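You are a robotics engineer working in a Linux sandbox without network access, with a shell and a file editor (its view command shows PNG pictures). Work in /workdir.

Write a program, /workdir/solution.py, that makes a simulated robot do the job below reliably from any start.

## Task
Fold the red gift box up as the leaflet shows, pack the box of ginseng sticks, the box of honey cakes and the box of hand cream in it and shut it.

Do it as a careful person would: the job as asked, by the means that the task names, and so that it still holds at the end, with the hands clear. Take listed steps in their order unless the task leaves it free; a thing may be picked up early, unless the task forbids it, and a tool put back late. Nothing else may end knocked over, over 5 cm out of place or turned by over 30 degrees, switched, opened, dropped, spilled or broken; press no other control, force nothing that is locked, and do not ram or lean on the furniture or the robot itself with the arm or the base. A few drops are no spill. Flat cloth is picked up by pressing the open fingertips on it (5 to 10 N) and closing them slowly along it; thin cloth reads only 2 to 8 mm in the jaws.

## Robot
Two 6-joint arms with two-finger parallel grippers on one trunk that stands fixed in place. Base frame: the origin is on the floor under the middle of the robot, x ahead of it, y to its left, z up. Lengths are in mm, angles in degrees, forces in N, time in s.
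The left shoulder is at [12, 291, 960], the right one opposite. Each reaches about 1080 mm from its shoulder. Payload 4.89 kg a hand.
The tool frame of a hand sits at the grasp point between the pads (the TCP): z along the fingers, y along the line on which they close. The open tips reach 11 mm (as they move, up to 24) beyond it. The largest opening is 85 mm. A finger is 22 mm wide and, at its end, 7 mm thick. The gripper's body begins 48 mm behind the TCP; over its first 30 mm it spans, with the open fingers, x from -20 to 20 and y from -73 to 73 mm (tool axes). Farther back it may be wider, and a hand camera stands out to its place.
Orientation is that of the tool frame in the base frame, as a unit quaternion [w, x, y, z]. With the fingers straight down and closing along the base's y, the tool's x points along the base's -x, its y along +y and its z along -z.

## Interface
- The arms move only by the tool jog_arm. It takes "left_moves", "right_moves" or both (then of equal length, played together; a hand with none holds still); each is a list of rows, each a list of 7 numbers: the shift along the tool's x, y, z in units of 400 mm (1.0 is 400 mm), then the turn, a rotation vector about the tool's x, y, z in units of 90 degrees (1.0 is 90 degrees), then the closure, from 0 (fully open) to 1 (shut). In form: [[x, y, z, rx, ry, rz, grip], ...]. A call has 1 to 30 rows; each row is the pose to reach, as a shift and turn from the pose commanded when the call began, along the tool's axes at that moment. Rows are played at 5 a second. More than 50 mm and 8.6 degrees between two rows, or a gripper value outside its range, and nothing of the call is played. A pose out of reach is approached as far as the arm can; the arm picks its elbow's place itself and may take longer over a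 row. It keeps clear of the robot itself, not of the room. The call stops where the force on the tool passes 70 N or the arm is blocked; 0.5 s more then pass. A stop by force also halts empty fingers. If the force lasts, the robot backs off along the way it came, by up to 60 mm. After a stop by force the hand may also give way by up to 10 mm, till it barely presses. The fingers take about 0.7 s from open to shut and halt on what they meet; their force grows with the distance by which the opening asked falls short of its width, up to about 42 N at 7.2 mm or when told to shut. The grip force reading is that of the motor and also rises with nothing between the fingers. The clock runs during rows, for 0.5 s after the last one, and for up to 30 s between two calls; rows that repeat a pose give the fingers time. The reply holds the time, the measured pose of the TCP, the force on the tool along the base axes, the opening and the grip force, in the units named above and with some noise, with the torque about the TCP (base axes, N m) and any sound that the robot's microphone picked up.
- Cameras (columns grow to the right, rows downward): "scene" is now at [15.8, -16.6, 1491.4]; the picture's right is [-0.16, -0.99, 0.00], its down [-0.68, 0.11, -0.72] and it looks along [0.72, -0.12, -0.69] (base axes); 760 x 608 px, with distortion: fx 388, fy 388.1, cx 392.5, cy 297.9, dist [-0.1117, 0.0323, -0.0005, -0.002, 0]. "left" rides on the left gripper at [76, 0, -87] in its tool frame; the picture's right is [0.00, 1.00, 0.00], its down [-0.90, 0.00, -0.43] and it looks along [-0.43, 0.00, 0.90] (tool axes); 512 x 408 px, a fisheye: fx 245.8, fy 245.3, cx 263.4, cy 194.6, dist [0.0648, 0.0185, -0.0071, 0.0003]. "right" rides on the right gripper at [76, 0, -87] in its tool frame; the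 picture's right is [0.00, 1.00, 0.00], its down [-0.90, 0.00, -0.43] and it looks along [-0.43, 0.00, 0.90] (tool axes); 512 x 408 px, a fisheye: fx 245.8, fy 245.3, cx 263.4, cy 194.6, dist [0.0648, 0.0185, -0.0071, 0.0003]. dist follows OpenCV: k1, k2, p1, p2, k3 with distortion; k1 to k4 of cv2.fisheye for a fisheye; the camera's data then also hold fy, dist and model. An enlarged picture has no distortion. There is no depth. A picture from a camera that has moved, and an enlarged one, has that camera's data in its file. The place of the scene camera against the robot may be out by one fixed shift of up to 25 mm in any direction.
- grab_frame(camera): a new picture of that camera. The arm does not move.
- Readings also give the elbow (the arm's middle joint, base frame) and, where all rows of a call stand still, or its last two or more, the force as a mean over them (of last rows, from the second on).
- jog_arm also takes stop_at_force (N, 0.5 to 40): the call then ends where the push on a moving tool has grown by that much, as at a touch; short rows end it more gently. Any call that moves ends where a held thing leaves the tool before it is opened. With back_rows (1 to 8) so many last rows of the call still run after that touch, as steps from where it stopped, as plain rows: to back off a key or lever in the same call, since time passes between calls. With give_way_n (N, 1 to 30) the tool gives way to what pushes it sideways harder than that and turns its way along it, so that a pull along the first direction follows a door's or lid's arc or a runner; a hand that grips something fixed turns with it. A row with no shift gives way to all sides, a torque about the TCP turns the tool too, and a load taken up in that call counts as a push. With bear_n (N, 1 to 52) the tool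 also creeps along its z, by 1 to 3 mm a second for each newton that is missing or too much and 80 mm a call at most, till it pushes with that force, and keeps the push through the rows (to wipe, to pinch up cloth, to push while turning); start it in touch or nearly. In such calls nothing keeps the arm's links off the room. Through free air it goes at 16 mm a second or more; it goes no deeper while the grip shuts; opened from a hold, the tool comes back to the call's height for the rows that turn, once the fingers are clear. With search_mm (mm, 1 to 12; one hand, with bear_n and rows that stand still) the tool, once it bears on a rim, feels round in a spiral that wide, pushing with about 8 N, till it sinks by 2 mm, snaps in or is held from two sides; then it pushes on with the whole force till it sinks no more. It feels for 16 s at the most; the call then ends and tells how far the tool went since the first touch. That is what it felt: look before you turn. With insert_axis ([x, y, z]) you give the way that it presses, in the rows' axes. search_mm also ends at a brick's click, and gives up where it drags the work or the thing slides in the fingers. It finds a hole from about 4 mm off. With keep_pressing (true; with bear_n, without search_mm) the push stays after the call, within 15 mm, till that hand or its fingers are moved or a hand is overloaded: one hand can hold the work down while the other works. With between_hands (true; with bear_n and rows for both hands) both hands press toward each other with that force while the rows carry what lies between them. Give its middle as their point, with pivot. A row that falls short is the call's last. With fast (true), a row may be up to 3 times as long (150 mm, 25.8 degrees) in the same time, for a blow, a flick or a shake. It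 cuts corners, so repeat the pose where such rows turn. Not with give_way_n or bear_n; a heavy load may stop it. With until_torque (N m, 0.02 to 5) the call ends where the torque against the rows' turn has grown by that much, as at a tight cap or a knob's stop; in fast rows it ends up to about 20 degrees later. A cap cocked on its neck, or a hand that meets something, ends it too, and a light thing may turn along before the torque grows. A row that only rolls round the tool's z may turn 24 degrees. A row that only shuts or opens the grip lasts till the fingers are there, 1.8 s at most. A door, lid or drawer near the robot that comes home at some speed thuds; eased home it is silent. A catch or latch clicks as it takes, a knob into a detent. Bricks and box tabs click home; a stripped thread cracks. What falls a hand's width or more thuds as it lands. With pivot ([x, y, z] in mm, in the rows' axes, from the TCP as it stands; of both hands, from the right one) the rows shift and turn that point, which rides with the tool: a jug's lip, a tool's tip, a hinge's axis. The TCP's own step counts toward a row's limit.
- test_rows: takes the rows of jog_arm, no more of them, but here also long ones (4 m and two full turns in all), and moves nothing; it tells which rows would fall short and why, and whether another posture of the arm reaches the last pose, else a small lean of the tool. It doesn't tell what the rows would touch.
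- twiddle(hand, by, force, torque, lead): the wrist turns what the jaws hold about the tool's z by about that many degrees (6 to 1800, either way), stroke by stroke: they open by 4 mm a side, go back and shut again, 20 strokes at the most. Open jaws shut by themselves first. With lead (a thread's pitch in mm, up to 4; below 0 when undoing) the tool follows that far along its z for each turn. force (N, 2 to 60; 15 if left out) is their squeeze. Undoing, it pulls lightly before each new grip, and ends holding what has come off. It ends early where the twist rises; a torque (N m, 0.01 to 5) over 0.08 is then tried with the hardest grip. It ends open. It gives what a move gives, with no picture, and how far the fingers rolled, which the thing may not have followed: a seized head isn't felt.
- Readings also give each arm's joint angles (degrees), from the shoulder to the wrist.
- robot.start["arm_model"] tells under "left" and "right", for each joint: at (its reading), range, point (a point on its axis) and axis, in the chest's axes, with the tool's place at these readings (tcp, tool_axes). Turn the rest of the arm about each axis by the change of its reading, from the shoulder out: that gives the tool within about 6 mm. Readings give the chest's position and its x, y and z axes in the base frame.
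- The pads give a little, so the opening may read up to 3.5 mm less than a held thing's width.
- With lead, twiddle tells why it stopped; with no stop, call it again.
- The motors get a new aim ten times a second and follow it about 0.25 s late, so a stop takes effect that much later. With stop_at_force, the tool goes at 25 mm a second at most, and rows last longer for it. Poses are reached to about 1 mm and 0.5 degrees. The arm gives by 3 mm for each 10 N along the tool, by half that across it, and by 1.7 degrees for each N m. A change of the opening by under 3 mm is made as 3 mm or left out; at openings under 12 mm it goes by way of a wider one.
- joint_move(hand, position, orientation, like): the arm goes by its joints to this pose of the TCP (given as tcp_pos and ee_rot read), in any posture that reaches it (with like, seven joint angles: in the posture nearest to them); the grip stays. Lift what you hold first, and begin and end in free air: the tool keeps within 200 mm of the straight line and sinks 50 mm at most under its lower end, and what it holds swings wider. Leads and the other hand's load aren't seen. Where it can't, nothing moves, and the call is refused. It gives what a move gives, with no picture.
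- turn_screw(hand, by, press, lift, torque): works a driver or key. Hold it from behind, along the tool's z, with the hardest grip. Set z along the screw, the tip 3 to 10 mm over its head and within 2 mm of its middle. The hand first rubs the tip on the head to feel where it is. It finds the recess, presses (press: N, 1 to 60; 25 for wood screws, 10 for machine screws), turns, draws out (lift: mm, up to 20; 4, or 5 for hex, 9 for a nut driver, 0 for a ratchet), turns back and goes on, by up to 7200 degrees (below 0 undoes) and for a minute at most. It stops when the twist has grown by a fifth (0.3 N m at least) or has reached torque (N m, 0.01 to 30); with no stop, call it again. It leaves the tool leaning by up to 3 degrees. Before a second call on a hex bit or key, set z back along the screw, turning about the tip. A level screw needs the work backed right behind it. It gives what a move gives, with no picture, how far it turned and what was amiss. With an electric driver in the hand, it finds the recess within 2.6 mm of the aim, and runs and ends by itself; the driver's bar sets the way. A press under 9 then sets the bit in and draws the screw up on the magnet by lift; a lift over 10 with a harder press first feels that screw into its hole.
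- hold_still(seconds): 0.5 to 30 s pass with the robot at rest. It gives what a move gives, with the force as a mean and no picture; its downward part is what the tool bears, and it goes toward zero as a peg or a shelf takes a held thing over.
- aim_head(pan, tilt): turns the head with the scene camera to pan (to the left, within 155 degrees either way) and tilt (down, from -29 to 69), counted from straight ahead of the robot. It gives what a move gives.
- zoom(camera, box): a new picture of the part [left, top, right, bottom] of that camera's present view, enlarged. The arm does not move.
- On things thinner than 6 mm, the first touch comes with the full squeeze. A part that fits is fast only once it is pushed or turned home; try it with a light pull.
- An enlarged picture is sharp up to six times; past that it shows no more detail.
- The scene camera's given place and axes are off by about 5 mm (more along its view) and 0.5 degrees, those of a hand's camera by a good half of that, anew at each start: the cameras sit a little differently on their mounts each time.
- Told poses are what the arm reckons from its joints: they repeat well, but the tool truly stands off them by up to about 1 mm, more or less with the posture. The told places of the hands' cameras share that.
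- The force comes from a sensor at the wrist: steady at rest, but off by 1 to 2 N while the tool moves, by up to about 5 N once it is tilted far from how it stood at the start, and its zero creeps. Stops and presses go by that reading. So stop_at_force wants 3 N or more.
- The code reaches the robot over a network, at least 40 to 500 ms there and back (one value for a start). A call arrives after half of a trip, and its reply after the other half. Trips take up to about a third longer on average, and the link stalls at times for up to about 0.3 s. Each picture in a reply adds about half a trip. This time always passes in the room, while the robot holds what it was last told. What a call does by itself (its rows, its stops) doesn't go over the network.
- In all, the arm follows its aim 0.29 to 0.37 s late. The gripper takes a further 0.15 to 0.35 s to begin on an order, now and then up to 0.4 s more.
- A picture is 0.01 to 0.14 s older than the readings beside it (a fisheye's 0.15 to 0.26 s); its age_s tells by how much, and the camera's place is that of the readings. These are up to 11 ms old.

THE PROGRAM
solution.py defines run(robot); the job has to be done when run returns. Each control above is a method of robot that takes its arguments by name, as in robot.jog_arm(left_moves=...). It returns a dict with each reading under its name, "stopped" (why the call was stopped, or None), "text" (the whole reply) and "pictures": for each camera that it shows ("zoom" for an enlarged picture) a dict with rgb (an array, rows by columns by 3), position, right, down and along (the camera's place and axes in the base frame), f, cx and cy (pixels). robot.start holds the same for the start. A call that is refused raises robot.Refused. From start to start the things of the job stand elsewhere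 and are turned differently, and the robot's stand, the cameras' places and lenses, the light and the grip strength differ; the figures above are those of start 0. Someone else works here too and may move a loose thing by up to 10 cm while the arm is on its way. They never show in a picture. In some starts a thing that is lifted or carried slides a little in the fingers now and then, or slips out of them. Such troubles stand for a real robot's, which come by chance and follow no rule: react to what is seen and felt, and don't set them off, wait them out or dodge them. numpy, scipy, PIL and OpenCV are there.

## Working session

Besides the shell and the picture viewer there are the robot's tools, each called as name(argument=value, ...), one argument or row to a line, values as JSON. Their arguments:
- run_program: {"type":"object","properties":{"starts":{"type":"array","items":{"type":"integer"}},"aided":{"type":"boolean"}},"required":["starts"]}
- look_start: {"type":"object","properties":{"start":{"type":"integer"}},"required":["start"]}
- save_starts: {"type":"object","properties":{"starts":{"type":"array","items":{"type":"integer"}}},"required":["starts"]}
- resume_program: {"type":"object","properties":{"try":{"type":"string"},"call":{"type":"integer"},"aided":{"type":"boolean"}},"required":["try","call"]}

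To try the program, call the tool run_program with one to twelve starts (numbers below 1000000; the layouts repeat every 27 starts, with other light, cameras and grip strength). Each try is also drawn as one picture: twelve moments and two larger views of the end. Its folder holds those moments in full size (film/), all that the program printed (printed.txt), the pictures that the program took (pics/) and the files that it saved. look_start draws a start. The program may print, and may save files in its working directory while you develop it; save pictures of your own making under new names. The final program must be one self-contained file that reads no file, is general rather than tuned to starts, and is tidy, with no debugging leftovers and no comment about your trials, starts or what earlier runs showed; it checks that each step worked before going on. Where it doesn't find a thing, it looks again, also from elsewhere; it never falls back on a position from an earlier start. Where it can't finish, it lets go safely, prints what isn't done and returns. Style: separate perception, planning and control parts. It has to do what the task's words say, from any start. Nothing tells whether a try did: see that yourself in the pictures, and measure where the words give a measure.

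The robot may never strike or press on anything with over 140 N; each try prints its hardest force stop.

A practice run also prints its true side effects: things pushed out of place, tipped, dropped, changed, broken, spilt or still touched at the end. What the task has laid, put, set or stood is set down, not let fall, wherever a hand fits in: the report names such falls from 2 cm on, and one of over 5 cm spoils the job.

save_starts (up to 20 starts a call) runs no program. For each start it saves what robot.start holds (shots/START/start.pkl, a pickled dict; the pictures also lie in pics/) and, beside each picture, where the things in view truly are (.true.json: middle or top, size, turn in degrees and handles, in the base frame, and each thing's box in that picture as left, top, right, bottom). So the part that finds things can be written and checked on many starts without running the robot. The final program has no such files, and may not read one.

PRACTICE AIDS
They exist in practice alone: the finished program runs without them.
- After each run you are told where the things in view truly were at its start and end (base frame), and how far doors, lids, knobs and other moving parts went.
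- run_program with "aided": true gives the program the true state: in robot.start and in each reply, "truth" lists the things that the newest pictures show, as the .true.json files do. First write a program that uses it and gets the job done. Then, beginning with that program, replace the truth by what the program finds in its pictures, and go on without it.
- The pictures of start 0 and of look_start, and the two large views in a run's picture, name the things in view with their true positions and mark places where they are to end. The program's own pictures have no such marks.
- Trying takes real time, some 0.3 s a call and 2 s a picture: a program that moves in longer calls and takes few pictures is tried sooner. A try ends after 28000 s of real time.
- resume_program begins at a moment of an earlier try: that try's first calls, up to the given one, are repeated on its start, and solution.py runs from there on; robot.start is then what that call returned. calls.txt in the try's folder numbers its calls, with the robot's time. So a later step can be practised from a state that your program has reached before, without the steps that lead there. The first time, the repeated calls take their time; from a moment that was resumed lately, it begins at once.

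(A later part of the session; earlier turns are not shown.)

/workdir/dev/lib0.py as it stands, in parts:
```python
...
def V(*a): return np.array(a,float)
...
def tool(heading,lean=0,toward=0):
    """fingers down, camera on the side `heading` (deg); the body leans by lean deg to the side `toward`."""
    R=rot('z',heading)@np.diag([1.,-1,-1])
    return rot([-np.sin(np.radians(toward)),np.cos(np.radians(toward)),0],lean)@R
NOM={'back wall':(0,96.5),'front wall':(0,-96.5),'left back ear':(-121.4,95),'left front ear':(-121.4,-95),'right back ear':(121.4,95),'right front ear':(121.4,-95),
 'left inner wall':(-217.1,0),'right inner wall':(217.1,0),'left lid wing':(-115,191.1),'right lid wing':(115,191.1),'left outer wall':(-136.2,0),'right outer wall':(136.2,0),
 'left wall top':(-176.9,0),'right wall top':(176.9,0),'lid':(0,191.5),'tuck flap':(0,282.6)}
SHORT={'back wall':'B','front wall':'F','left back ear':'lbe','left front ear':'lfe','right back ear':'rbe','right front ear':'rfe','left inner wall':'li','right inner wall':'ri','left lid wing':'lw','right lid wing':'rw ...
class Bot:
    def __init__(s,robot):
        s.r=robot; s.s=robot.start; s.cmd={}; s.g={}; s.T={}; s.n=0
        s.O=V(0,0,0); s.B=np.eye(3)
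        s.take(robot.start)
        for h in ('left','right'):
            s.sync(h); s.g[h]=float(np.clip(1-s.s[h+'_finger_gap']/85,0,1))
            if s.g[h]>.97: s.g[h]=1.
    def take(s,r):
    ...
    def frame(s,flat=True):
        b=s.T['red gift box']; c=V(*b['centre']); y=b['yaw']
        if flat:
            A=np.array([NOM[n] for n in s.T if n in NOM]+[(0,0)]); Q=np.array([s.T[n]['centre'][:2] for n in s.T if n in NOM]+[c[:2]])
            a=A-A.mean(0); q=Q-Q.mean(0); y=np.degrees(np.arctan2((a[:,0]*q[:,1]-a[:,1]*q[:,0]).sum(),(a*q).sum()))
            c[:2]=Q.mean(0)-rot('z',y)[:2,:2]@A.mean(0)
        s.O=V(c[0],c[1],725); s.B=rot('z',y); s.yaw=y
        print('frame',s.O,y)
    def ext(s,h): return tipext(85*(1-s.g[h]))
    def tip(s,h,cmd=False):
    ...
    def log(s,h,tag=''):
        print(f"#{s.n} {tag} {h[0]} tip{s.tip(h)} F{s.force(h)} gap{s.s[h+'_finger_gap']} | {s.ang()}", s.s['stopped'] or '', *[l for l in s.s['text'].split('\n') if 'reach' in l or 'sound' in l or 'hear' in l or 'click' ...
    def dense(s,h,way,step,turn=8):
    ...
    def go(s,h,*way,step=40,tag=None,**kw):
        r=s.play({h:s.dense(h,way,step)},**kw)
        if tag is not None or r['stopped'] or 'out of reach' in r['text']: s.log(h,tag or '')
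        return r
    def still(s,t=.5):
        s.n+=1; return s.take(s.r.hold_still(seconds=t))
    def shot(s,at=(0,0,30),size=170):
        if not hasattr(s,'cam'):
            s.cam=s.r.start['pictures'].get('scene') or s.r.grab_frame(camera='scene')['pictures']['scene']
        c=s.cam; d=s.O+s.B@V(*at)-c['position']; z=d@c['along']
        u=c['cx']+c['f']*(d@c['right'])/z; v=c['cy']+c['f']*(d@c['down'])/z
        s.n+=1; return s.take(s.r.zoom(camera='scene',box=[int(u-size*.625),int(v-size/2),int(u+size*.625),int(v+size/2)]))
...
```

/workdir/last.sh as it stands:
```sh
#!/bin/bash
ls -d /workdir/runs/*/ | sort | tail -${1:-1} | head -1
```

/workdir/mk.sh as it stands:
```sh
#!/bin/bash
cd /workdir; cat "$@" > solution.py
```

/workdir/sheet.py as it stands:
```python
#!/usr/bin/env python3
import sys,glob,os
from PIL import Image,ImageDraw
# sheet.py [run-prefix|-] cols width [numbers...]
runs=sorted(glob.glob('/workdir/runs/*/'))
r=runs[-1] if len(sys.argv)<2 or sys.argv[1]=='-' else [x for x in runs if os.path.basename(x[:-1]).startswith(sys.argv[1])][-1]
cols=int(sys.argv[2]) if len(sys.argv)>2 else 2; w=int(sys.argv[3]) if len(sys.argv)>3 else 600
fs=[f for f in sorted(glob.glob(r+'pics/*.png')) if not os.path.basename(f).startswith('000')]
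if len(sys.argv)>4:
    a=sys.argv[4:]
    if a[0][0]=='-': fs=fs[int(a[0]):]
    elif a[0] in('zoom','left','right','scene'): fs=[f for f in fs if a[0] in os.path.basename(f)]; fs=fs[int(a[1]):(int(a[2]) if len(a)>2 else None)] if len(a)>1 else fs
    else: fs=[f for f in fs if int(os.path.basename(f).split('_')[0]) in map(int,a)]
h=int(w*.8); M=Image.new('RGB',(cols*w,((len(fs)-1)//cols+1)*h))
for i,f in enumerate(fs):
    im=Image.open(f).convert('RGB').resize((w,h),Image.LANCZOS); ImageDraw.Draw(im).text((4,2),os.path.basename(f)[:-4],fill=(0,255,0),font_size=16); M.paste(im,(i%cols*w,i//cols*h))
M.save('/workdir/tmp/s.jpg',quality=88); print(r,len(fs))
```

View /workdir/tmp/s.jpg

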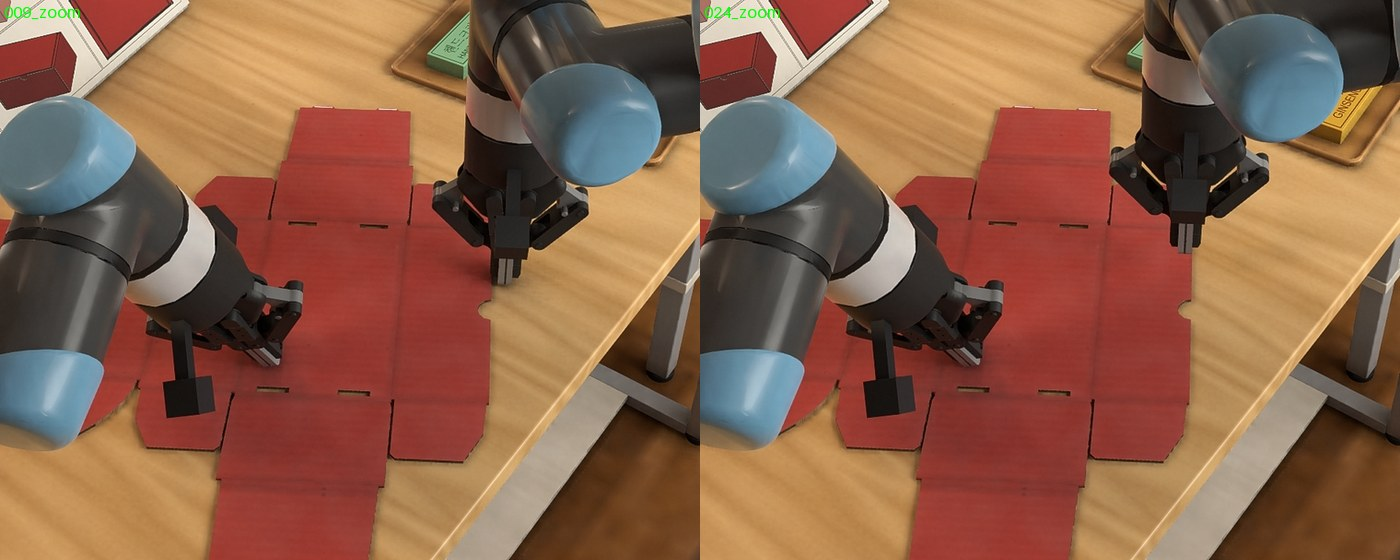

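```bash
cd /workdir; cat > dev/e2.py <<'E'
def run(robot):
    b=Bot(robot); b.frame()
    RL=tool(180,25,135)
    b.go('left',((-60,35,150),RL,1),((-60,35,15),RL))
    b.go('left',((-60,35,10),RL),((-60,35,2),RL),step=3,tag='press')
    def attempt(name,R,g,off,zlow,x=45):
        # off: place of the working edge in tool axes from the tip's middle
        o=R@V(*off)
        P=lambda y,z:(V(x,y,z)-o,R,g)
        b.go('right',P(-140,60),P(-140,6))
        b.go('right',P(-140,zlow),step=3,tag=name+' low')
        for y in (-135,-133,-131,-129):
            b.go('right',P(y,zlow),tag='push')
        for a in (3,8,15):
            t=np.radians(a); b.go('right',P(-59-70*np.cos(t),zlow+70*np.sin(t)),step=3,tag=f'a{a}')
        b.shot((45,-130,10),70)
        b.go('right',P(-150,20),P(-150,60),tag='off')
    attempt('side',tool(-90),1,(-11,0,0),-.5)
    R=tool(180,10,-90); s=np.sign((R@V(0,1,0))[1])
    attempt('pad10',R,0,(0,-s*42.6,0),0.5)
E
./mk.sh dev/lib0.py dev/e2.py
```

```text
(no output)
```

run_program(
  starts=[0],
  aided=true,
)

```text
start 0: the program ran to its end; ended at 37 s after 24 calls; force stops 0; side effects: gift box is still touched; picture: runs/005_start0/film.png
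truly, at the start (base frame, mm): red gift box middle [716.0, -73.0, 726.0], turned -13.0 degrees; box of ginseng sticks middle [931.0, -406.0, 737.0], turned -40.0 degrees; red gift box inside top [717.0, -69.0, 728.0], turned -13.0 degrees; box of honey cakes middle [991.0, -335.0, 737.0], turned -40.0 degrees; box of hand cream middle [1050.0, -265.0, 737.0], turned -40.0 degrees; red gift box front wall middle [695.0, -167.0, 726.0], turned to 0.0 degrees (shut 90.0, open 0.0); red gift box left back ear middle [620.0, 47.0, 726.0], turned to 0.0 degrees (shut 90.0, open 0.0); red gift box left lid wing middle [647.0, 139.0, 726.0], turned to 0.0 degrees (shut 90.0, open 0.0); red gift box left front ear middle [577.0, -138.0, 726.0], turned to -0.0 degrees (shut 90.0, open 0.0); red gift box left wall top middle [544.0, -33.0, 726.0], turned to 0.0 degrees (shut 90.0, open 0.0); red gift box left inner wall middle [505.0, -24.0, 726.0], turned to 0.0 degrees (shut 90.0, open 0.0); red gift box left outer wall middle [584.0, -43.0, 726.0], turned to -0.0 degrees (shut 90.0, open 0.0); red gift box right front ear middle [813.0, -193.0, 726.0], turned to -0.0 degrees (shut 90.0, open 0.0); red gift box back wall middle [738.0, 21.0, 726.0], turned to -0.0 degrees (shut 90.0, open 0.0); red gift box lid middle [760.0, 113.0, 726.0], turned to -0.0 degrees (shut 90.0, open 0.0); red gift box tuck flap middle [780.0, 202.0, 726.0], turned to -0.0 degrees (shut 90.0, open 0.0)
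truly, at the end (base frame, mm): red gift box middle [719.0, -70.0, 726.0], turned -11.0 degrees; box of ginseng sticks middle [931.0, -406.0, 737.0], turned -40.0 degrees; red gift box inside top [720.0, -66.0, 728.0], turned -11.0 degrees; box of honey cakes middle [991.0, -335.0, 737.0], turned -40.0 degrees; box of hand cream middle [1050.0, -265.0, 737.0], turned -40.0 degrees; red gift box left back ear middle [618.0, 46.0, 726.0], turned to 0.0 degrees (shut 90.0, open 0.0); red gift box left outer wall middle [585.0, -44.0, 726.0], turned to 0.0 degrees (shut 90.0, open 0.0); red gift box front wall middle [700.0, -165.0, 727.0], turned to 1.0 degrees (shut 90.0, open 0.0); red gift box back wall middle [737.0, 25.0, 726.0], turned to 0.0 degrees (shut 90.0, open 0.0); red gift box right front ear middle [820.0, -187.0, 727.0], turned to 0.0 degrees (shut 90.0, open 0.0); red gift box left wall top middle [545.0, -36.0, 727.0], turned to -0.0 degrees (shut 90.0, open 0.0); red gift box left front ear middle [581.0, -140.0, 727.0], turned to 0.0 degrees (shut 90.0, open 0.0); red gift box left inner wall middle [506.0, -29.0, 727.0], turned to -0.0 degrees (shut 90.0, open 0.0); red gift box left lid wing middle [643.0, 139.0, 726.0], turned to 0.0 degrees (shut 90.0, open 0.0); red gift box lid middle [756.0, 118.0, 727.0], turned to -0.0 degrees (shut 90.0, open 0.0); red gift box right outer wall middle [852.0, -96.0, 727.0], turned to -0.0 degrees (shut 90.0, open 0.0)
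truly, parts that move: red gift box front wall turns from 90 (shut) to 0 (open) degrees: 0 at the start, 0 to 1.1 on the way, 1 at the end; red gift box left back ear turns from 90 (shut) to 0 (open) degrees: 0 at the start, 0 to 0 on the way, 0 at the end; red gift box left lid wing turns from 90 (shut) to 0 (open) degrees: 0 at the start, 0 to 0 on the way, 0 at the end; red gift box left front ear turns from 90 (shut) to 0 (open) degrees: -0 at the start, -0 to -0 on the way, 0 at the end; red gift box left wall top turns from 90 (shut) to 0 (open) degrees: 0 at the start, 0 to 0 on the way, -0 at the end; red gift box left inner wall turns from 90 (shut) to 0 (open) degrees: 0 at the start, 0 to 0 on the way, -0 at the end; red gift box left outer wall turns from 90 (shut) to 0 (open) degrees: -0 at the start, -0 to -0 on the way, 0 at the end; red gift box right front ear turns from 90 (shut) to 0 (open) degrees: -0 at the start, -0 to -0 on the way, 0 at the end
frame [716.4 -73.1 725. ] -13.037802912363102
#2 press l tip[-60.   35.2   6.3] F[-1.7  0.1  9.6] gap0.0 |  box[-0.4  0.   1. ] y0 t0 
#4 side low r tip[  44.6 -151.1   -0.2] F[-0.1  0.5  1.4] gap0.0 |  box[-0.4  0.   1. ] y0 t0 
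#5 push r tip[  45.1 -146.4   -0. ] F[-0.8 -1.1  2.2] gap0.0 |  box[-0.4  0.   1. ] y0 t0 
#6 push r tip[  45.  -144.7    0.1] F[-0.2 -2.6  2.2] gap0.0 |  box[-0.4  0.   1. ] y0 t0 
#7 push r tip[  45.3 -143.2   -0.1] F[ 1.1 -4.6  2.3] gap0.0 |  box[0.3 1.2 1. ] y1 t0 
#8 push r tip[  45.6 -141.5   -0. ] F[ 0.9 -5.3  2.2] gap0.0 |  box[1.  2.4 1. ] y1 t0 
#9 a3 r tip[  45.3 -140.3    3. ] F[-0.3 -2.7 -0.5] gap0.0 | F=1 box[1.8 3.6 1. ] y2 t0 
#10 a8 r tip[  45.  -138.8    9.7] F[-0.8 -0.1 -0.8] gap0.0 | F=1 box[1.8 3.6 1. ] y2 t0 
#11 a15 r tip[  44.4 -137.4   17.4] F[ 0.  -0.1 -0.4] gap0.0 | F=1 box[1.8 3.6 1. ] y2 t0 
#13 off r tip[  44.9 -161.    60.1] F[-0.3  0.  -0.3] gap0.0 | F=1 box[1.8 3.6 1. ] y2 t0 
#15 pad10 low r tip[ 44.7 -97.8   8.1] F[0.  0.  0.6] gap85.2 | F=1 box[1.8 3.6 1. ] y2 t0 
#16 push r tip[ 45.1 -93.3   8.1] F[ 0.   0.3 -0.2] gap85.2 | F=1 box[1.8 3.6 1. ] y2 t0 
#17 push r tip[ 44.5 -91.5   8. ] F[ 0.1 -0.9  1.2] gap85.2 | F=1 box[1.8 3.6 1. ] y2 t0 
#18 push r tip[ 45.1 -89.2   7.9] F[-0.1  0.2  0. ] gap85.2 | F=1 box[1.8 3.6 1. ] y2 t0 
#19 push r tip[ 44.7 -87.    8.1] F[-0.1 -0.   0.1] gap85.2 | F=1 box[1.8 3.6 1. ] y2 t0 
#20 a3 r tip[ 44.5 -87.3  11.2] F[-0.2  0.1  0.1] gap85.2 | F=1 box[1.8 3.6 1. ] y2 t0 
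#21 a8 r tip[ 45.1 -86.4  17.8] F[-0.1  0.5  0.4] gap85.2 | F=1 box[1.8 3.6 1. ] y2 t0 
#22 a15 r tip[ 44.7 -84.5  26. ] F[ 0.1  0.6 -0.2] gap85.2 | F=1 box[1.8 3.6 1. ] y2 t0 
#24 off r tip[  45.1 -108.    67.8] F[ 0.2  0.4 -0.4] gap85.2 | F=1 box[1.8 3.6 1. ] y2 t0
```

```bash
cd /workdir; ./sheet.py - 2 700
```

```text
/workdir/runs/005_start0/ 2
```

View /workdir/tmp/s.jpg

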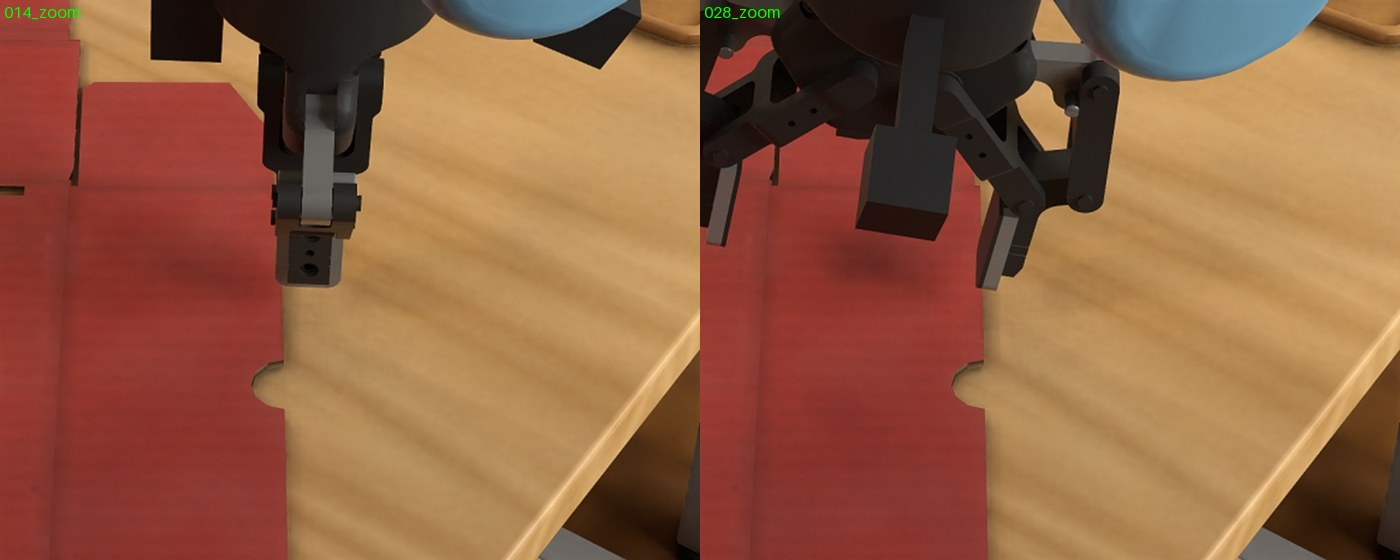

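```bash
cd /workdir; python3 - <<'E'
s=open('dev/lib0.py').read()
s=s.replace("""            A=np.array([NOM[n] for n in s.T if n in NOM]+[(0,0)]); Q=np.array([s.T[n]['centre'][:2] for n in s.T if n in NOM]+[c[:2]])
""","""            N=[n for n in s.T if n in NOM and s.T[n]['centre'][2]<731]
            A=np.array([NOM[n] for n in N]+[(0,0)]); Q=np.array([s.T[n]['centre'][:2] for n in N]+[c[:2]])
""").replace("        print('frame',s.O,y)\n","")
open('dev/lib0.py','w').write(s)
E
cat > dev/e2.py <<'E'
def run(robot):
    b=Bot(robot); b.frame()
    RL=tool(180,20,100)
    b.go('left',((30,35,150),RL,1),((30,35,15),RL))
    b.go('left',((30,35,8),RL),((30,35,-4),RL),step=3,tag='press')
    def attempt(name,R,g,off,zlow,x=30):
        b.frame()
        o=R@V(*off)
        P=lambda y,z:(V(x,y,z)-o,R,g)
        b.go('right',P(-140,60),P(-140,6))
        b.go('right',P(-140,zlow),step=3,tag=name+' low')
        for y in (-134,-132,-130):
            b.go('right',P(y,zlow),tag='push')
        for a in (3,8,15):
            t=np.radians(a); b.go('right',P(-59-71*np.cos(t),zlow+71*np.sin(t)),step=3,tag=f'a{a}')
        b.go('right',P(-150,20),P(-150,60),tag='off')
        return b.T['front wall']['now']>4
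    R=tool(180,10,-90); s=np.sign((R@V(0,1,0))[1])
    if attempt('pad10',R,0,(0,-s*42.6,0),0.5): return
    if attempt('back',tool(180),1,(0,s*7,0),-1): return
    attempt('side',tool(-90),1,(-11,0,0),-.5)
E
./mk.sh dev/lib0.py dev/e2.py
```

```text
(no output)
```

run_program(
  starts=[0],
  aided=true,
)

```text
start 0: the program ran to its end; ended at 47 s after 29 calls; force stops 0; side effects: gift box is still touched; picture: runs/006_start0/film.png
truly, at the start (base frame, mm): red gift box middle [716.0, -73.0, 726.0], turned -13.0 degrees; box of ginseng sticks middle [931.0, -406.0, 737.0], turned -40.0 degrees; red gift box inside top [717.0, -69.0, 728.0], turned -13.0 degrees; box of honey cakes middle [991.0, -335.0, 737.0], turned -40.0 degrees; box of hand cream middle [1050.0, -265.0, 737.0], turned -40.0 degrees; red gift box front wall middle [695.0, -167.0, 726.0], turned to 0.0 degrees (shut 90.0, open 0.0); red gift box left back ear middle [620.0, 47.0, 726.0], turned to 0.0 degrees (shut 90.0, open 0.0); red gift box left lid wing middle [647.0, 139.0, 726.0], turned to 0.0 degrees (shut 90.0, open 0.0); red gift box left front ear middle [577.0, -138.0, 726.0], turned to -0.0 degrees (shut 90.0, open 0.0); red gift box left wall top middle [544.0, -33.0, 726.0], turned to 0.0 degrees (shut 90.0, open 0.0); red gift box left inner wall middle [505.0, -24.0, 726.0], turned to 0.0 degrees (shut 90.0, open 0.0); red gift box left outer wall middle [584.0, -43.0, 726.0], turned to -0.0 degrees (shut 90.0, open 0.0); red gift box right front ear middle [813.0, -193.0, 726.0], turned to -0.0 degrees (shut 90.0, open 0.0); red gift box back wall middle [738.0, 21.0, 726.0], turned to -0.0 degrees (shut 90.0, open 0.0); red gift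 box lid middle [760.0, 113.0, 726.0], turned to -0.0 degrees (shut 90.0, open 0.0); red gift box tuck flap middle [780.0, 202.0, 726.0], turned to -0.0 degrees (shut 90.0, open 0.0)
truly, at the end (base frame, mm): red gift box middle [718.0, -72.0, 726.0], turned -13.0 degrees; box of ginseng sticks middle [931.0, -406.0, 737.0], turned -40.0 degrees; red gift box inside top [719.0, -68.0, 728.0], turned -13.0 degrees; box of honey cakes middle [991.0, -335.0, 737.0], turned -40.0 degrees; box of hand cream middle [1050.0, -265.0, 737.0], turned -40.0 degrees; red gift box back wall middle [739.0, 23.0, 726.0], turned to 0.0 degrees (shut 90.0, open 0.0); red gift box right back ear middle [857.0, -6.0, 727.0], turned to 0.0 degrees (shut 90.0, open 0.0); red gift box front wall middle [696.0, -165.0, 726.0], turned to -0.0 degrees (shut 90.0, open 0.0); red gift box right outer wall middle [850.0, -102.0, 727.0], turned to 0.0 degrees (shut 90.0, open 0.0); red gift box right front ear middle [815.0, -191.0, 727.0], turned to 0.0 degrees (shut 90.0, open 0.0); red gift box lid middle [761.0, 115.0, 727.0], turned to -0.0 degrees (shut 90.0, open 0.0); red gift box right wall top middle [890.0, -111.0, 727.0], turned to -0.0 degrees (shut 90.0, open 0.0); red gift box left back ear middle [621.0, 48.0, 727.0], turned to 0.0 degrees (shut 90.0, open 0.0); red gift box left outer wall middle [585.0, -41.0, 727.0], turned to 0.1 degrees (shut 90.0, open 0.0); red gift box right lid wing middle [873.0, 89.0, 727.0], turned to 0.0 degrees (shut 90.0, open 0.0); red gift box left front ear middle [578.0, -137.0, 727.0], turned to 0.0 degrees (shut 90.0, open 0.0)
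truly, parts that move: red gift box front wall turns from 90 (shut) to 0 (open) degrees: 0 at the start, 0 to 11.1 on the way, -0 at the end; red gift box left back ear turns from 90 (shut) to 0 (open) degrees: 0 at the start, 0 to 0 on the way, 0 at the end; red gift box left lid wing turns from 90 (shut) to 0 (open) degrees: 0 at the start, 0 to 0 on the way, 0 at the end; red gift box left front ear turns from 90 (shut) to 0 (open) degrees: -0 at the start, -0 to -0 on the way, 0 at the end; red gift box left wall top turns from 90 (shut) to 0 (open) degrees: 0 at the start, 0 to 0 on the way, 0 at the end; red gift box left inner wall turns from 90 (shut) to 0 (open) degrees: 0 at the start, 0 to 0 on the way, 0 at the end; red gift box left outer wall turns from 90 (shut) to 0 (open) degrees: -0 at the start, -0 to 0.1 on the way, 0.1 at the end; red gift box right front ear turns from 90 (shut) to 0 (open) degrees: -0 at the start, -0 to -0 on the way, 0 at the end
#2 press l tip[29.7 35.3  3.6] F[-4.2  0.3 15.8] gap0.0 |  box[-0.4  0.   1. ] y0 t0 
#4 pad10 low r tip[ 29.4 -98.1   8.5] F[-0.4  0.4  0.1] gap85.2 |  box[-0.5  0.   1. ] y0 t0 
#5 push r tip[ 30.4 -91.8   7.9] F[0.1 0.1 0.3] gap85.2 |  box[0.4 0.3 1. ] y0 t0 
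#6 push r tip[ 29.7 -91.1   8.3] F[ 0.2 -2.9 -0.8] gap85.2 |  box[0.4 0.3 1. ] y0 t0 
#7 push r tip[ 29.7 -90.6   8.4] F[ 0.4 -6.5 -0.7] gap85.2 |  box[0.4 0.3 1. ] y0 t0 
#8 a3 r tip[ 29.6 -90.   11.2] F[ 1.2 -6.8 -0.9] gap85.2 | F=2 box[0.4 0.3 1. ] y0 t0 
#9 a8 r tip[ 29.6 -89.5  17.2] F[ 0.7 -6.4 -1.4] gap85.2 | F=7 box[0.4 0.3 1. ] y0 t0 
#10 a15 r tip[ 29.7 -88.3  25.6] F[ 0.7 -6.6 -1.5] gap85.6 | B=1 F=11 box[0.2 1.2 3. ] y0 t1 
#11 off r tip[  29.2 -108.7   67.5] F[-0.1  0.1 -0.6] gap85.2 |  box[0.2 1.2 1. ] y0 t0 
#13 back low r tip[  29.6 -146.8   -0.1] F[-0.7 -0.7  1. ] gap0.0 |  box[ 0.3 -0.6  1. ] y0 t0 
#14 push r tip[  29.8 -141.1   -0. ] F[-0.4 -0.9  1.9] gap0.0 |  box[ 0.3 -0.6  1. ] y0 t0 
#15 push r tip[  29.6 -139.9   -0. ] F[-0.  -2.9  1.8] gap0.0 |  box[ 0.3 -0.6  1. ] y0 t0 
#16 push r tip[  29.8 -139.2   -0.1] F[-0.1 -7.1  1.9] gap0.0 |  box[ 0.3 -0.6  1. ] y0 t0 
#17 a3 r tip[  30.  -139.2    2.5] F[ 0.9 -5.6 -0.8] gap0.0 | F=2 box[ 0.3 -0.6  1. ] y0 t0 
#18 a8 r tip[  29.6 -138.6    7.8] F[ 1.3 -6.9 -1.7] gap0.0 | F=6 box[0.1 0.4 1. ] y0 t0 
#19 a15 r tip[  30.  -137.4   16.6] F[ 0.2 -6.2 -1.4] gap0.0 | B=1 F=11 box[0.1 0.4 2. ] y0 t1 
#20 off r tip[  29.4 -156.8   60. ] F[-0.7 -0.3 -0.1] gap0.0 |  box[0.1 0.4 1. ] y0 t0 
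#22 side low r tip[  29.6 -150.8   -0.1] F[0.  0.  0.9] gap0.0 |  box[-0.4  0.2  1. ] y-0 t0 
#23 push r tip[  29.7 -144.9    0.1] F[-0.9 -1.1  0.8] gap0.0 |  box[-0.4  0.2  1. ] y-0 t0 
#24 push r tip[  29.9 -144.8    0.1] F[-0.8 -5.5  1.8] gap0.0 |  box[-0.4  0.2  1. ] y-0 t0 
#25 push r tip[  30.1 -144.5    0.1] F[-0.3 -9.8  2.2] gap0.0 |  box[0.6 0.4 1. ] y-0 t0 
#26 a3 r tip[  30.4 -144.     2.9] F[-0.3 -7.8 -0.2] gap0.0 | F=2 box[0.6 0.4 1. ] y-0 t0 
#27 a8 r tip[  30.6 -143.5    8.6] F[ 0.5 -9.  -1.6] gap0.0 | F=7 box[0.6 0.4 1. ] y-0 t0 
#28 a15 r tip[  30.1 -138.4   18. ] F[-0.1  0.2 -0.4] gap0.0 |  box[0.4 1.4 1. ] y-0 t0 
#29 off r tip[  29.8 -160.8   60.5] F[-0.1  0.5 -0.7] gap0.0 |  box[0.6 0.4 1. ] y-0 t0
```

```bash
cd /workdir; cat > dev/e3.py <<'E'
def run(robot):
    b=Bot(robot); b.frame()
    RL=tool(90,35,90)
    b.go('left',((30,45,150),RL,.5),((30,45,15),RL))
    b.go('left',((30,45,8),RL),((30,45,-4),RL),step=3,tag='press')
    b.frame(); x=30
    def P(y,z,lean=0):
        R=tool(-90,lean,-90); return (V(x,y,z)-R@V(-11,0,0),R,1)
    b.go('right',P(-140,60),P(-140,6))
    b.go('right',P(-140,-.5),P(-131,-.5),step=3,tag='push')
    for a in (5,10,15,20,25,30,35,40):
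        t=np.radians(a); b.go('right',P(-59-72*np.cos(t),-1.5+72*np.sin(t)),step=3,tag=f'a{a}')
    b.shot((30,-60,30),120)
    def arc(a,r=62):
        t=np.radians(a); return P(-59-r*np.cos(t)-1.5*np.sin(t),1.5+r*np.sin(t)-1.5*np.cos(t),0 if a<80 else 20)
    for a in (50,60,70):
        b.go('right',P(-59-75*np.cos(np.radians(a)),45),step=4,tag=f'a{a}')
    cur=70
    for top in (90,110,130,150):
        b.go('right',*[arc(a) for a in range(cur,top+1,10)],step=6,tag=f'top{top}')
        cur=top-60
        for a in range(top-15,cur-1,-15): b.go('right',arc(a),step=6,tag=f' back{a}')
    b.still(5); b.log('right','5s'); b.still(25); b.log('right','30s'); b.still(30); b.log('right','60s')
    b.shot((30,-60,30),120)
E
./mk.sh dev/lib0.py dev/e3.py
```

```text
(no output)
```

run_program(
  starts=[0],
  aided=true,
)

```text
start 0: the program ran to its end; ended at 134 s after 40 calls; force stops 0; side effects: gift box is still touched; picture: runs/007_start0/film.png
truly, at the start (base frame, mm): red gift box middle [716.0, -73.0, 726.0], turned -13.0 degrees; box of ginseng sticks middle [931.0, -406.0, 737.0], turned -40.0 degrees; red gift box inside top [717.0, -69.0, 728.0], turned -13.0 degrees; box of honey cakes middle [991.0, -335.0, 737.0], turned -40.0 degrees; box of hand cream middle [1050.0, -265.0, 737.0], turned -40.0 degrees; red gift box front wall middle [695.0, -167.0, 726.0], turned to 0.0 degrees (shut 90.0, open 0.0); red gift box left back ear middle [620.0, 47.0, 726.0], turned to 0.0 degrees (shut 90.0, open 0.0); red gift box left lid wing middle [647.0, 139.0, 726.0], turned to 0.0 degrees (shut 90.0, open 0.0); red gift box left front ear middle [577.0, -138.0, 726.0], turned to -0.0 degrees (shut 90.0, open 0.0); red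 gift box left wall top middle [544.0, -33.0, 726.0], turned to 0.0 degrees (shut 90.0, open 0.0); red gift box left inner wall middle [505.0, -24.0, 726.0], turned to 0.0 degrees (shut 90.0, open 0.0); red gift box left outer wall middle [584.0, -43.0, 726.0], turned to -0.0 degrees (shut 90.0, open 0.0); red gift box right front ear middle [813.0, -193.0, 726.0], turned to -0.0 degrees (shut 90.0, open 0.0); red gift box back wall middle [738.0, 21.0, 726.0], turned to -0.0 degrees (shut 90.0, open 0.0); red gift box lid middle [760.0, 113.0, 726.0], turned to -0.0 degrees (shut 90.0, open 0.0); red gift box tuck flap middle [780.0, 202.0, 726.0], turned to -0.0 degrees (shut 90.0, open 0.0)
truly, at the end (base frame, mm): red gift box middle [718.0, -73.0, 726.0], turned -13.0 degrees; box of ginseng sticks middle [931.0, -406.0, 737.0], turned -40.0 degrees; red gift box inside top [719.0, -69.0, 728.0], turned -13.0 degrees; box of honey cakes middle [991.0, -335.0, 737.0], turned -40.0 degrees; box of hand cream middle [1050.0, -265.0, 737.0], turned -40.0 degrees; red gift box back wall middle [739.0, 22.0, 726.0], turned to 0.0 degrees (shut 90.0, open 0.0); red gift box front wall middle [696.0, -166.0, 729.0], turned to 3.4 degrees (shut 90.0, open 0.0); red gift box right back ear middle [857.0, -7.0, 727.0], turned to 0.1 degrees (shut 90.0, open 0.0); red gift box right outer wall middle [850.0, -103.0, 727.0], turned to 0.1 degrees (shut 90.0, open 0.0); red gift box right front ear middle [815.0, -192.0, 729.0], turned to -0.1 degrees (shut 90.0, open 0.0); red gift box lid middle [760.0, 114.0, 727.0], turned to -0.0 degrees (shut 90.0, open 0.0); red gift box left back ear middle [621.0, 47.0, 727.0], turned to 0.0 degrees (shut 90.0, open 0.0); red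 gift box right wall top middle [890.0, -112.0, 727.0], turned to -0.0 degrees (shut 90.0, open 0.0); red gift box right lid wing middle [872.0, 88.0, 726.0], turned to 0.0 degrees (shut 90.0, open 0.0); red gift box left front ear middle [578.0, -138.0, 729.0], turned to -0.1 degrees (shut 90.0, open 0.0); red gift box left outer wall middle [585.0, -42.0, 727.0], turned to 0.1 degrees (shut 90.0, open 0.0)
truly, parts that move: red gift box front wall turns from 90 (shut) to 0 (open) degrees: 0 at the start, 0 to 14.8 on the way, 3.4 at the end; red gift box left back ear turns from 90 (shut) to 0 (open) degrees: 0 at the start, 0 to 0 on the way, 0 at the end; red gift box left lid wing turns from 90 (shut) to 0 (open) degrees: 0 at the start, 0 to 0 on the way, 0 at the end; red gift box left front ear turns from 90 (shut) to 0 (open) degrees: -0 at the start, -0.1 to -0 on the way, -0.1 at the end; red gift box left wall top turns from 90 (shut) to 0 (open) degrees: 0 at the start, 0 to 0 on the way, 0 at the end; red gift box left inner wall turns from 90 (shut) to 0 (open) degrees: 0 at the start, 0 to 0 on the way, 0 at the end; red gift box left outer wall turns from 90 (shut) to 0 (open) degrees: -0 at the start, -0 to 0.7 on the way, 0.1 at the end; red gift box right front ear turns from 90 (shut) to 0 (open) degrees: -0 at the start, -0.1 to -0 on the way, -0.1 at the end
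=3 box[0.2 1.2 1. ] y0 t0 
#12 a40 r tip[  30.  -124.9   45. ] F[ 0.  -0.2 -0.5] gap0.0 | F=3 box[0.2 1.2 1. ] y0 t0 
#14 a50 r tip[  29.9 -118.    44.9] F[-0.  -0.4 -0.6] gap0.0 | F=3 box[0.2 1.2 1. ] y0 t0 
#15 a60 r tip[  30.5 -107.8   44.8] F[-0.5  0.2 -0.1] gap0.0 | F=3 box[0.2 1.2 1. ] y0 t0 
#16 a70 r tip[ 29.9 -96.2  44.3] F[-0.8  0.2  0.1] gap0.0 | F=3 box[0.2 1.2 1. ] y0 t0 
#17 top90 r tip[ 30.1 -71.3  59.7] F[-0.1  0.4  0.6] gap0.0 | F=3 box[0.2 1.2 1. ] y0 t0 
#18  back75 r tip[ 29.9 -87.4  60.8] F[-0.6  0.7  0. ] gap0.0 | F=3 box[0.2 1.2 1. ] y0 t0 
#19  back60 r tip[  29.9 -102.1   54.4] F[-0.   0.6 -0.4] gap0.0 | F=3 box[0.2 1.2 1. ] y0 t0 
#20  back45 r tip[  29.5 -114.7   44. ] F[-0.5 -0.   0. ] gap0.0 | F=3 box[0.2 1.2 1. ] y0 t0 
#21  back30 r tip[  30.  -124.1   31.2] F[-0.5  0.7  0.2] gap0.0 | F=3 box[0.2 1.2 1. ] y0 t0 
#22 top110 r tip[ 30.3 -49.4  56.3] F[-0.1  0.9  0.1] gap0.0 | F=3 box[0.2 1.2 1. ] y0 t0 
#23  back95 r tip[ 29.6 -65.4  59.3] F[-0.2  0.8 -0.1] gap0.0 | F=3 box[0.2 1.2 1. ] y0 t0 
#24  back80 r tip[ 30.  -81.7  58.3] F[-0.2  1.1 -0.1] gap0.0 | F=3 box[0.2 1.2 1. ] y0 t0 
#25  back65 r tip[ 30.  -97.   56.9] F[-0.5 -0.  -0.2] gap0.0 | F=3 box[0.2 1.2 1. ] y0 t0 
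#26  back50 r tip[  29.9 -110.7   47.6] F[-0.2  0.4 -0.2] gap0.0 | F=3 box[0.2 1.2 1. ] y0 t0 
#27 top130 r tip[ 30.1 -30.9  46.2] F[-0.2  0.6  0. ] gap0.0 | F=3 box[0.2 1.2 1. ] y0 t0 
#28  back115 r tip[ 29.9 -44.1  54.2] F[-0.2  1.2  0.1] gap0.0 | F=3 box[1.2 1.5 1. ] y0 t0 
#29  back100 r tip[ 30.2 -59.9  59. ] F[-0.5  0.5  0.3] gap0.0 | F=3 box[1.2 1.5 1. ] y0 t0 
#30  back85 r tip[ 29.9 -75.9  59.1] F[0.1 1.4 0.6] gap0.0 | F=3 box[1.2 1.5 1. ] y0 t0 
#31  back70 r tip[ 30.  -92.5  59.2] F[-0.6  0.6  0. ] gap0.0 | F=3 box[1.2 1.5 1. ] y0 t0 
#32 top150 r tip[ 29.7 -16.4  29.4] F[-0.4  0.3  0.3] gap0.0 | F=3 box[1.2 1.5 1. ] y0 t0 
#33  back135 r tip[ 29.6 -26.4  42.1] F[-0.5  0.9 -0.1] gap0.0 | F=3 box[1.2 1.5 1. ] y0 t0 
#34  back120 r tip[ 29.9 -39.3  51.8] F[-0.   1.  -0.3] gap0.0 | F=3 box[1.2 1.5 1. ] y0 t0 
#35  back105 r tip[ 29.9 -54.5  57.6] F[-0.2  0.7 -0.3] gap0.0 | F=3 box[1.2 1.5 1. ] y0 t0 
#36  back90 r tip[ 29.7 -70.6  59. ] F[-0.3  1.   0. ] gap0.0 | F=3 box[1.2 1.5 1. ] y0 t0 
#37 5s r tip[ 29.8 -70.6  59.1] F[-0.1  1.1  0. ] gap0.0 | F=3 box[1.4 0.5 1. ] y0 t0 
#38 30s r tip[ 29.8 -70.7  59.1] F[-0.3  1.   0. ] gap0.0 | F=3 box[1.4 0.5 1. ] y0 t0 
#39 60s r tip[ 29.8 -70.7  59.1] F[-0.6  1.1  0. ] gap0.0 | F=3 box[1.4 0.5 1. ] y0 t0
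```

```bash
cd /workdir; head -11 $(./last.sh)printed.txt
```

```text
#2 press l tip[30.6 44.9  8.8] F[-4.1 -0.9 26.6] gap43.2 |  box[-0.4  0.   1. ] y0 t0 
#4 push r tip[  29.7 -144.7   -0.1] F[-0.6 -7.8  2.3] gap0.0 |  box[0.4 0.3 1. ] y0 t0 
#5 a5 r tip[  29.6 -144.4    3.6] F[-0.7 -7.8 -0.7] gap0.0 | F=3 box[0.4 0.3 2. ] y0 t0 
#6 a10 r tip[  29.7 -144.1   10.1] F[-0.6 -7.7 -1.2] gap0.0 | B=1 F=4 box[0.4 0.3 3. ] y0 t1 
#7 a15 r tip[  29.8 -143.    16.9] F[ 1.5 -9.7 -1. ] gap0.0 | B=3 F=6 box[0.4 0.3 4. ] y0 t3 
#8 a20 r tip[  29.7 -142.4   22.9] F[  1.  -12.1  -0.6] gap0.0 | B=4 F=8 ro=1 box[0.4 0.3 5. ] y0 t4 
#9 a25 r tip[  30.  -141.2   28.6] F[  1.1 -13.9   0.2] gap0.0 | B=4 F=11 lo=1 ro=1 box[0.2 1.2 6. ] y0 t4 
#10 a30 r tip[  30.1 -138.9   35.1] F[  0.3 -17.3   1.5] gap0.0 | B=5 F=15 lo=1 ro=1 box[0.2 1.2 6. ] y0 t5 
#11 a35 r tip[  29.1 -128.9   40.1] F[ 0.  -0.6  0.3] gap0.0 | F=3 box[0.2 1.2 1. ] y0 t0 
#12 a40 r tip[  30.  -124.9   45. ] F[ 0.  -0.2 -0.5] gap0.0 | F=3 box[0.2 1.2 1. ] y0 t0 
#14 a50 r tip[  29.9 -118.    44.9] F[-0.  -0.4 -0.6] gap0.0 | F=3 box[0.2 1.2 1. ] y0 t0 
```

```bash
cd /workdir; sed -i 's/(30,45,/(30,-35,/g' dev/e3.py; python3 - <<'E'
s=open('/workdir/dev/e3.py').read()
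s=s.replace("b.go('left',((30,-35,8),RL),((30,-35,-4),RL)","b.go('left',((30,-35,8),RL),((30,-35,-3),RL)").replace("for a in (5,10,15,20,25,30,35,40):","for a in (10,20,30,40):").replace("(90,110,130,150)","(90,105,120)").replace("top-60","top-45").replace("; b.still(30); b.log('right','60s')","")
open('/workdir/dev/e3.py','w').write(s)
E
./mk.sh dev/lib0.py dev/e3.py
```

```text
(no output)
```

run_program(
  starts=[0],
  aided=true,
)

```text
start 0: the program ran to its end; ended at 82 s after 27 calls; force stops 0; side effects: gift box is still touched; picture: runs/008_start0/film.png
truly, at the start (base frame, mm): red gift box middle [716.0, -73.0, 726.0], turned -13.0 degrees; box of ginseng sticks middle [931.0, -406.0, 737.0], turned -40.0 degrees; red gift box inside top [717.0, -69.0, 728.0], turned -13.0 degrees; box of honey cakes middle [991.0, -335.0, 737.0], turned -40.0 degrees; box of hand cream middle [1050.0, -265.0, 737.0], turned -40.0 degrees; red gift box front wall middle [695.0, -167.0, 726.0], turned to 0.0 degrees (shut 90.0, open 0.0); red gift box left back ear middle [620.0, 47.0, 726.0], turned to 0.0 degrees (shut 90.0, open 0.0); red gift box left lid wing middle [647.0, 139.0, 726.0], turned to 0.0 degrees (shut 90.0, open 0.0); red gift box left front ear middle [577.0, -138.0, 726.0], turned to -0.0 degrees (shut 90.0, open 0.0); red gift box left wall top middle [544.0, -33.0, 726.0], turned to 0.0 degrees (shut 90.0, open 0.0); red gift box left inner wall middle [505.0, -24.0, 726.0], turned to 0.0 degrees (shut 90.0, open 0.0); red gift box left outer wall middle [584.0, -43.0, 726.0], turned to -0.0 degrees (shut 90.0, open 0.0); red gift box right front ear middle [813.0, -193.0, 726.0], turned to -0.0 degrees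 (shut 90.0, open 0.0); red gift box back wall middle [738.0, 21.0, 726.0], turned to -0.0 degrees (shut 90.0, open 0.0); red gift box lid middle [760.0, 113.0, 726.0], turned to -0.0 degrees (shut 90.0, open 0.0); red gift box tuck flap middle [780.0, 202.0, 726.0], turned to -0.0 degrees (shut 90.0, open 0.0)
truly, at the end (base frame, mm): red gift box middle [717.0, -73.0, 726.0], turned -13.0 degrees; box of ginseng sticks middle [931.0, -406.0, 737.0], turned -40.0 degrees; red gift box inside top [718.0, -69.0, 728.0], turned -13.0 degrees; box of honey cakes middle [991.0, -335.0, 737.0], turned -40.0 degrees; box of hand cream middle [1050.0, -265.0, 737.0], turned -40.0 degrees; red gift box front wall middle [696.0, -167.0, 727.0], turned to 0.1 degrees (shut 90.0, open 0.0); red gift box right outer wall middle [850.0, -104.0, 726.0], turned to 0.0 degrees (shut 90.0, open 0.0); red gift box right front ear middle [815.0, -193.0, 727.0], turned to 0.0 degrees (shut 90.0, open 0.0); red gift box back wall middle [739.0, 21.0, 726.0], turned to -0.0 degrees (shut 90.0, open 0.0); red gift box right wall top middle [890.0, -113.0, 727.0], turned to -0.0 degrees (shut 90.0, open 0.0); red gift box right back ear middle [857.0, -8.0, 726.0], turned to 0.0 degrees (shut 90.0, open 0.0); red gift box left outer wall middle [585.0, -43.0, 726.0], turned to 0.0 degrees (shut 90.0, open 0.0); red gift box left front ear middle [578.0, -139.0, 727.0], turned to 0.0 degrees (shut 90.0, open 0.0); red gift box right inner wall middle [929.0, -122.0, 727.0], turned to -0.0 degrees (shut 90.0, open 0.0); red gift box left back ear middle [620.0, 47.0, 727.0], turned to 0.0 degrees (shut 90.0, open 0.0); red gift box left wall top middle [545.0, -34.0, 727.0], turned to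 -0.0 degrees (shut 90.0, open 0.0)
truly, parts that move: red gift box front wall turns from 90 (shut) to 0 (open) degrees: 0 at the start, 0 to 7.6 on the way, 0.1 at the end; red gift box left back ear turns from 90 (shut) to 0 (open) degrees: 0 at the start, 0 to 0 on the way, 0 at the end; red gift box left lid wing turns from 90 (shut) to 0 (open) degrees: 0 at the start, 0 to 0 on the way, 0 at the end; red gift box left front ear turns from 90 (shut) to 0 (open) degrees: -0 at the start, -0 to -0 on the way, 0 at the end; red gift box left wall top turns from 90 (shut) to 0 (open) degrees: 0 at the start, 0 to 0 on the way, -0 at the end; red gift box left inner wall turns from 90 (shut) to 0 (open) degrees: 0 at the start, 0 to 0 on the way, 0 at the end; red gift box left outer wall turns from 90 (shut) to 0 (open) degrees: -0 at the start, -0 to -0 on the way, 0 at the end; red gift box right front ear turns from 90 (shut) to 0 (open) degrees: -0 at the start, -0 to -0 on the way, 0 at the end
#2 press l tip[ 30.1 -35.2   8.7] F[-7.   0.4 23. ] gap43.6 |  box[-0.4  0.   1. ] y0 t0 
#4 push r tip[  29.5 -144.7   -0. ] F[-1.4 -6.5  2.3] gap0.0 |  box[0.5 0.3 1. ] y0 t0 
#5 a10 r tip[  29.3 -144.1   10. ] F[-1.  -7.2 -1.7] gap0.0 | F=8 box[0.5 0.3 1. ] y0 t0 
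#6 a20 r tip[  29.4 -137.6   23.9] F[-0.7 -0.5 -0.2] gap0.0 |  box[0.5 0.3 1. ] y0 t0 
#7 a30 r tip[  29.1 -132.    35. ] F[-0.4 -0.3 -0.2] gap0.0 |  box[0.5 0.3 1. ] y0 t0 
#8 a40 r tip[  29.7 -125.    45.6] F[-0.2 -0.5 -0.5] gap0.0 |  box[0.5 0.3 1. ] y0 t0 
#10 a50 r tip[  29.2 -118.3   45.2] F[-0.2 -0.7  0.1] gap0.0 |  box[0.5 0.3 1. ] y0 t0 
#11 a60 r tip[  29.7 -107.5   45.3] F[ 0.1 -0.1 -0.3] gap0.0 |  box[0.5 0.3 1. ] y0 t0 
#12 a70 r tip[ 29.5 -95.9  45.9] F[ 0.   0.4 -0.3] gap0.0 |  box[0.5 0.3 1. ] y0 t0 
#13 top90 r tip[ 29.7 -71.1  59.6] F[-0.4  0.2 -0.1] gap0.0 |  box[0.5 0.3 1. ] y0 t0 
#14  back75 r tip[ 30.2 -87.2  60.1] F[-0.6 -0.2  0.4] gap0.0 |  box[0.5 0.3 1. ] y0 t0 
#15  back60 r tip[  29.7 -102.6   54.2] F[-0.1  0.2 -0.2] gap0.0 |  box[0.5 0.3 1. ] y0 t0 
#16  back45 r tip[  29.9 -114.8   44. ] F[-0.   0.1  0.6] gap0.0 |  box[0.5 0.3 1. ] y0 t0 
#17 top105 r tip[ 29.7 -54.9  57.2] F[-0.3  0.   0.1] gap0.0 |  box[0.5 0.3 1. ] y0 t0 
#18  back90 r tip[ 30.3 -70.4  58.6] F[-0.2  0.6  0.9] gap0.0 |  box[0.5 0.3 1. ] y0 t0 
#19  back75 r tip[ 29.9 -87.2  61.1] F[-0.5  0.2  0. ] gap0.0 |  box[0.5 0.3 1. ] y0 t0 
#20  back60 r tip[  29.9 -102.2   53.5] F[-0.5  0.2 -0.1] gap0.0 |  box[0.5 0.3 1. ] y0 t0 
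#21 top120 r tip[ 29.7 -40.1  51.6] F[0.  0.4 0.3] gap0.0 |  box[0.5 0.3 1. ] y0 t0 
#22  back105 r tip[ 29.7 -54.3  57.2] F[ 0.2  1.2 -0.3] gap0.0 |  box[0.5 0.3 1. ] y0 t0 
#23  back90 r tip[ 29.9 -70.7  58.8] F[-0.4  0.9  0.2] gap0.0 |  box[0.5 0.3 1. ] y0 t0 
#24  back75 r tip[ 29.8 -87.8  61.2] F[ 0.  -0.2  0.2] gap0.0 |  box[0.5 0.3 1. ] y0 t0 
#25 5s r tip[ 30.  -87.9  61.2] F[-0.1 -0.   0.4] gap0.0 |  box[0.5 0.3 1. ] y0 t0 
#26 30s r tip[ 30.  -87.9  61.2] F[-0.3 -0.2  0.2] gap0.0 |  box[0.5 0.3 1. ] y0 t0
```

```bash
cd /workdir; python3 - <<'E'
s=open('dev/lib0.py').read()
s=s.replace("class Bot:","import builtins\ndef print(*a):\n    with open('log.txt','a') as f: builtins.print(*a,file=f)\nclass Bot:")
s=s.replace("s.s['stopped'] or ''","(s.s['stopped'] or '')[:70]")
open('dev/lib0.py','w').write(s)
E
cat > dev/e3.py <<'E'
def run(robot):
    b=Bot(robot); b.frame()
    RL=tool(90,35,90)
    b.go('left',((30,-35,150),RL,.5),((30,-35,15),RL))
    b.go('left',((30,-35,8),RL),((30,-35,-3),RL),step=3,tag='press')
    b.frame(); x=30; gap=36
    def P(y,z,lean=7):
        R=tool(180,lean,-90); s=np.sign(R[1,1]); return (V(x,y,z)-R@V(0,-s*gap/2,0),R,1-gap/85)
    b.go('right',P(-140,60),P(-140,6))
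    b.go('right',P(-140,.3),P(-129,.3),step=3,tag='push')
    for a in range(3,37,3):
        t=np.radians(a); b.go('right',P(-59-70*np.cos(t),.3+72*np.sin(t)),step=3,tag=f'a{a}')
    b.shot((30,-60,30),120)
    for a in (30,24,18,12):
        t=np.radians(a); b.go('right',P(-59-76*np.cos(t),.3+72*np.sin(t)),step=3,tag=f'a{a}')
    b.go('right',P(-150,15),P(-150,60),tag='off')
    b.still(5); b.log('right','5s'); b.still(25); b.log('right','30s')
E
./mk.sh dev/lib0.py dev/e3.py
```

```text
(no output)
```

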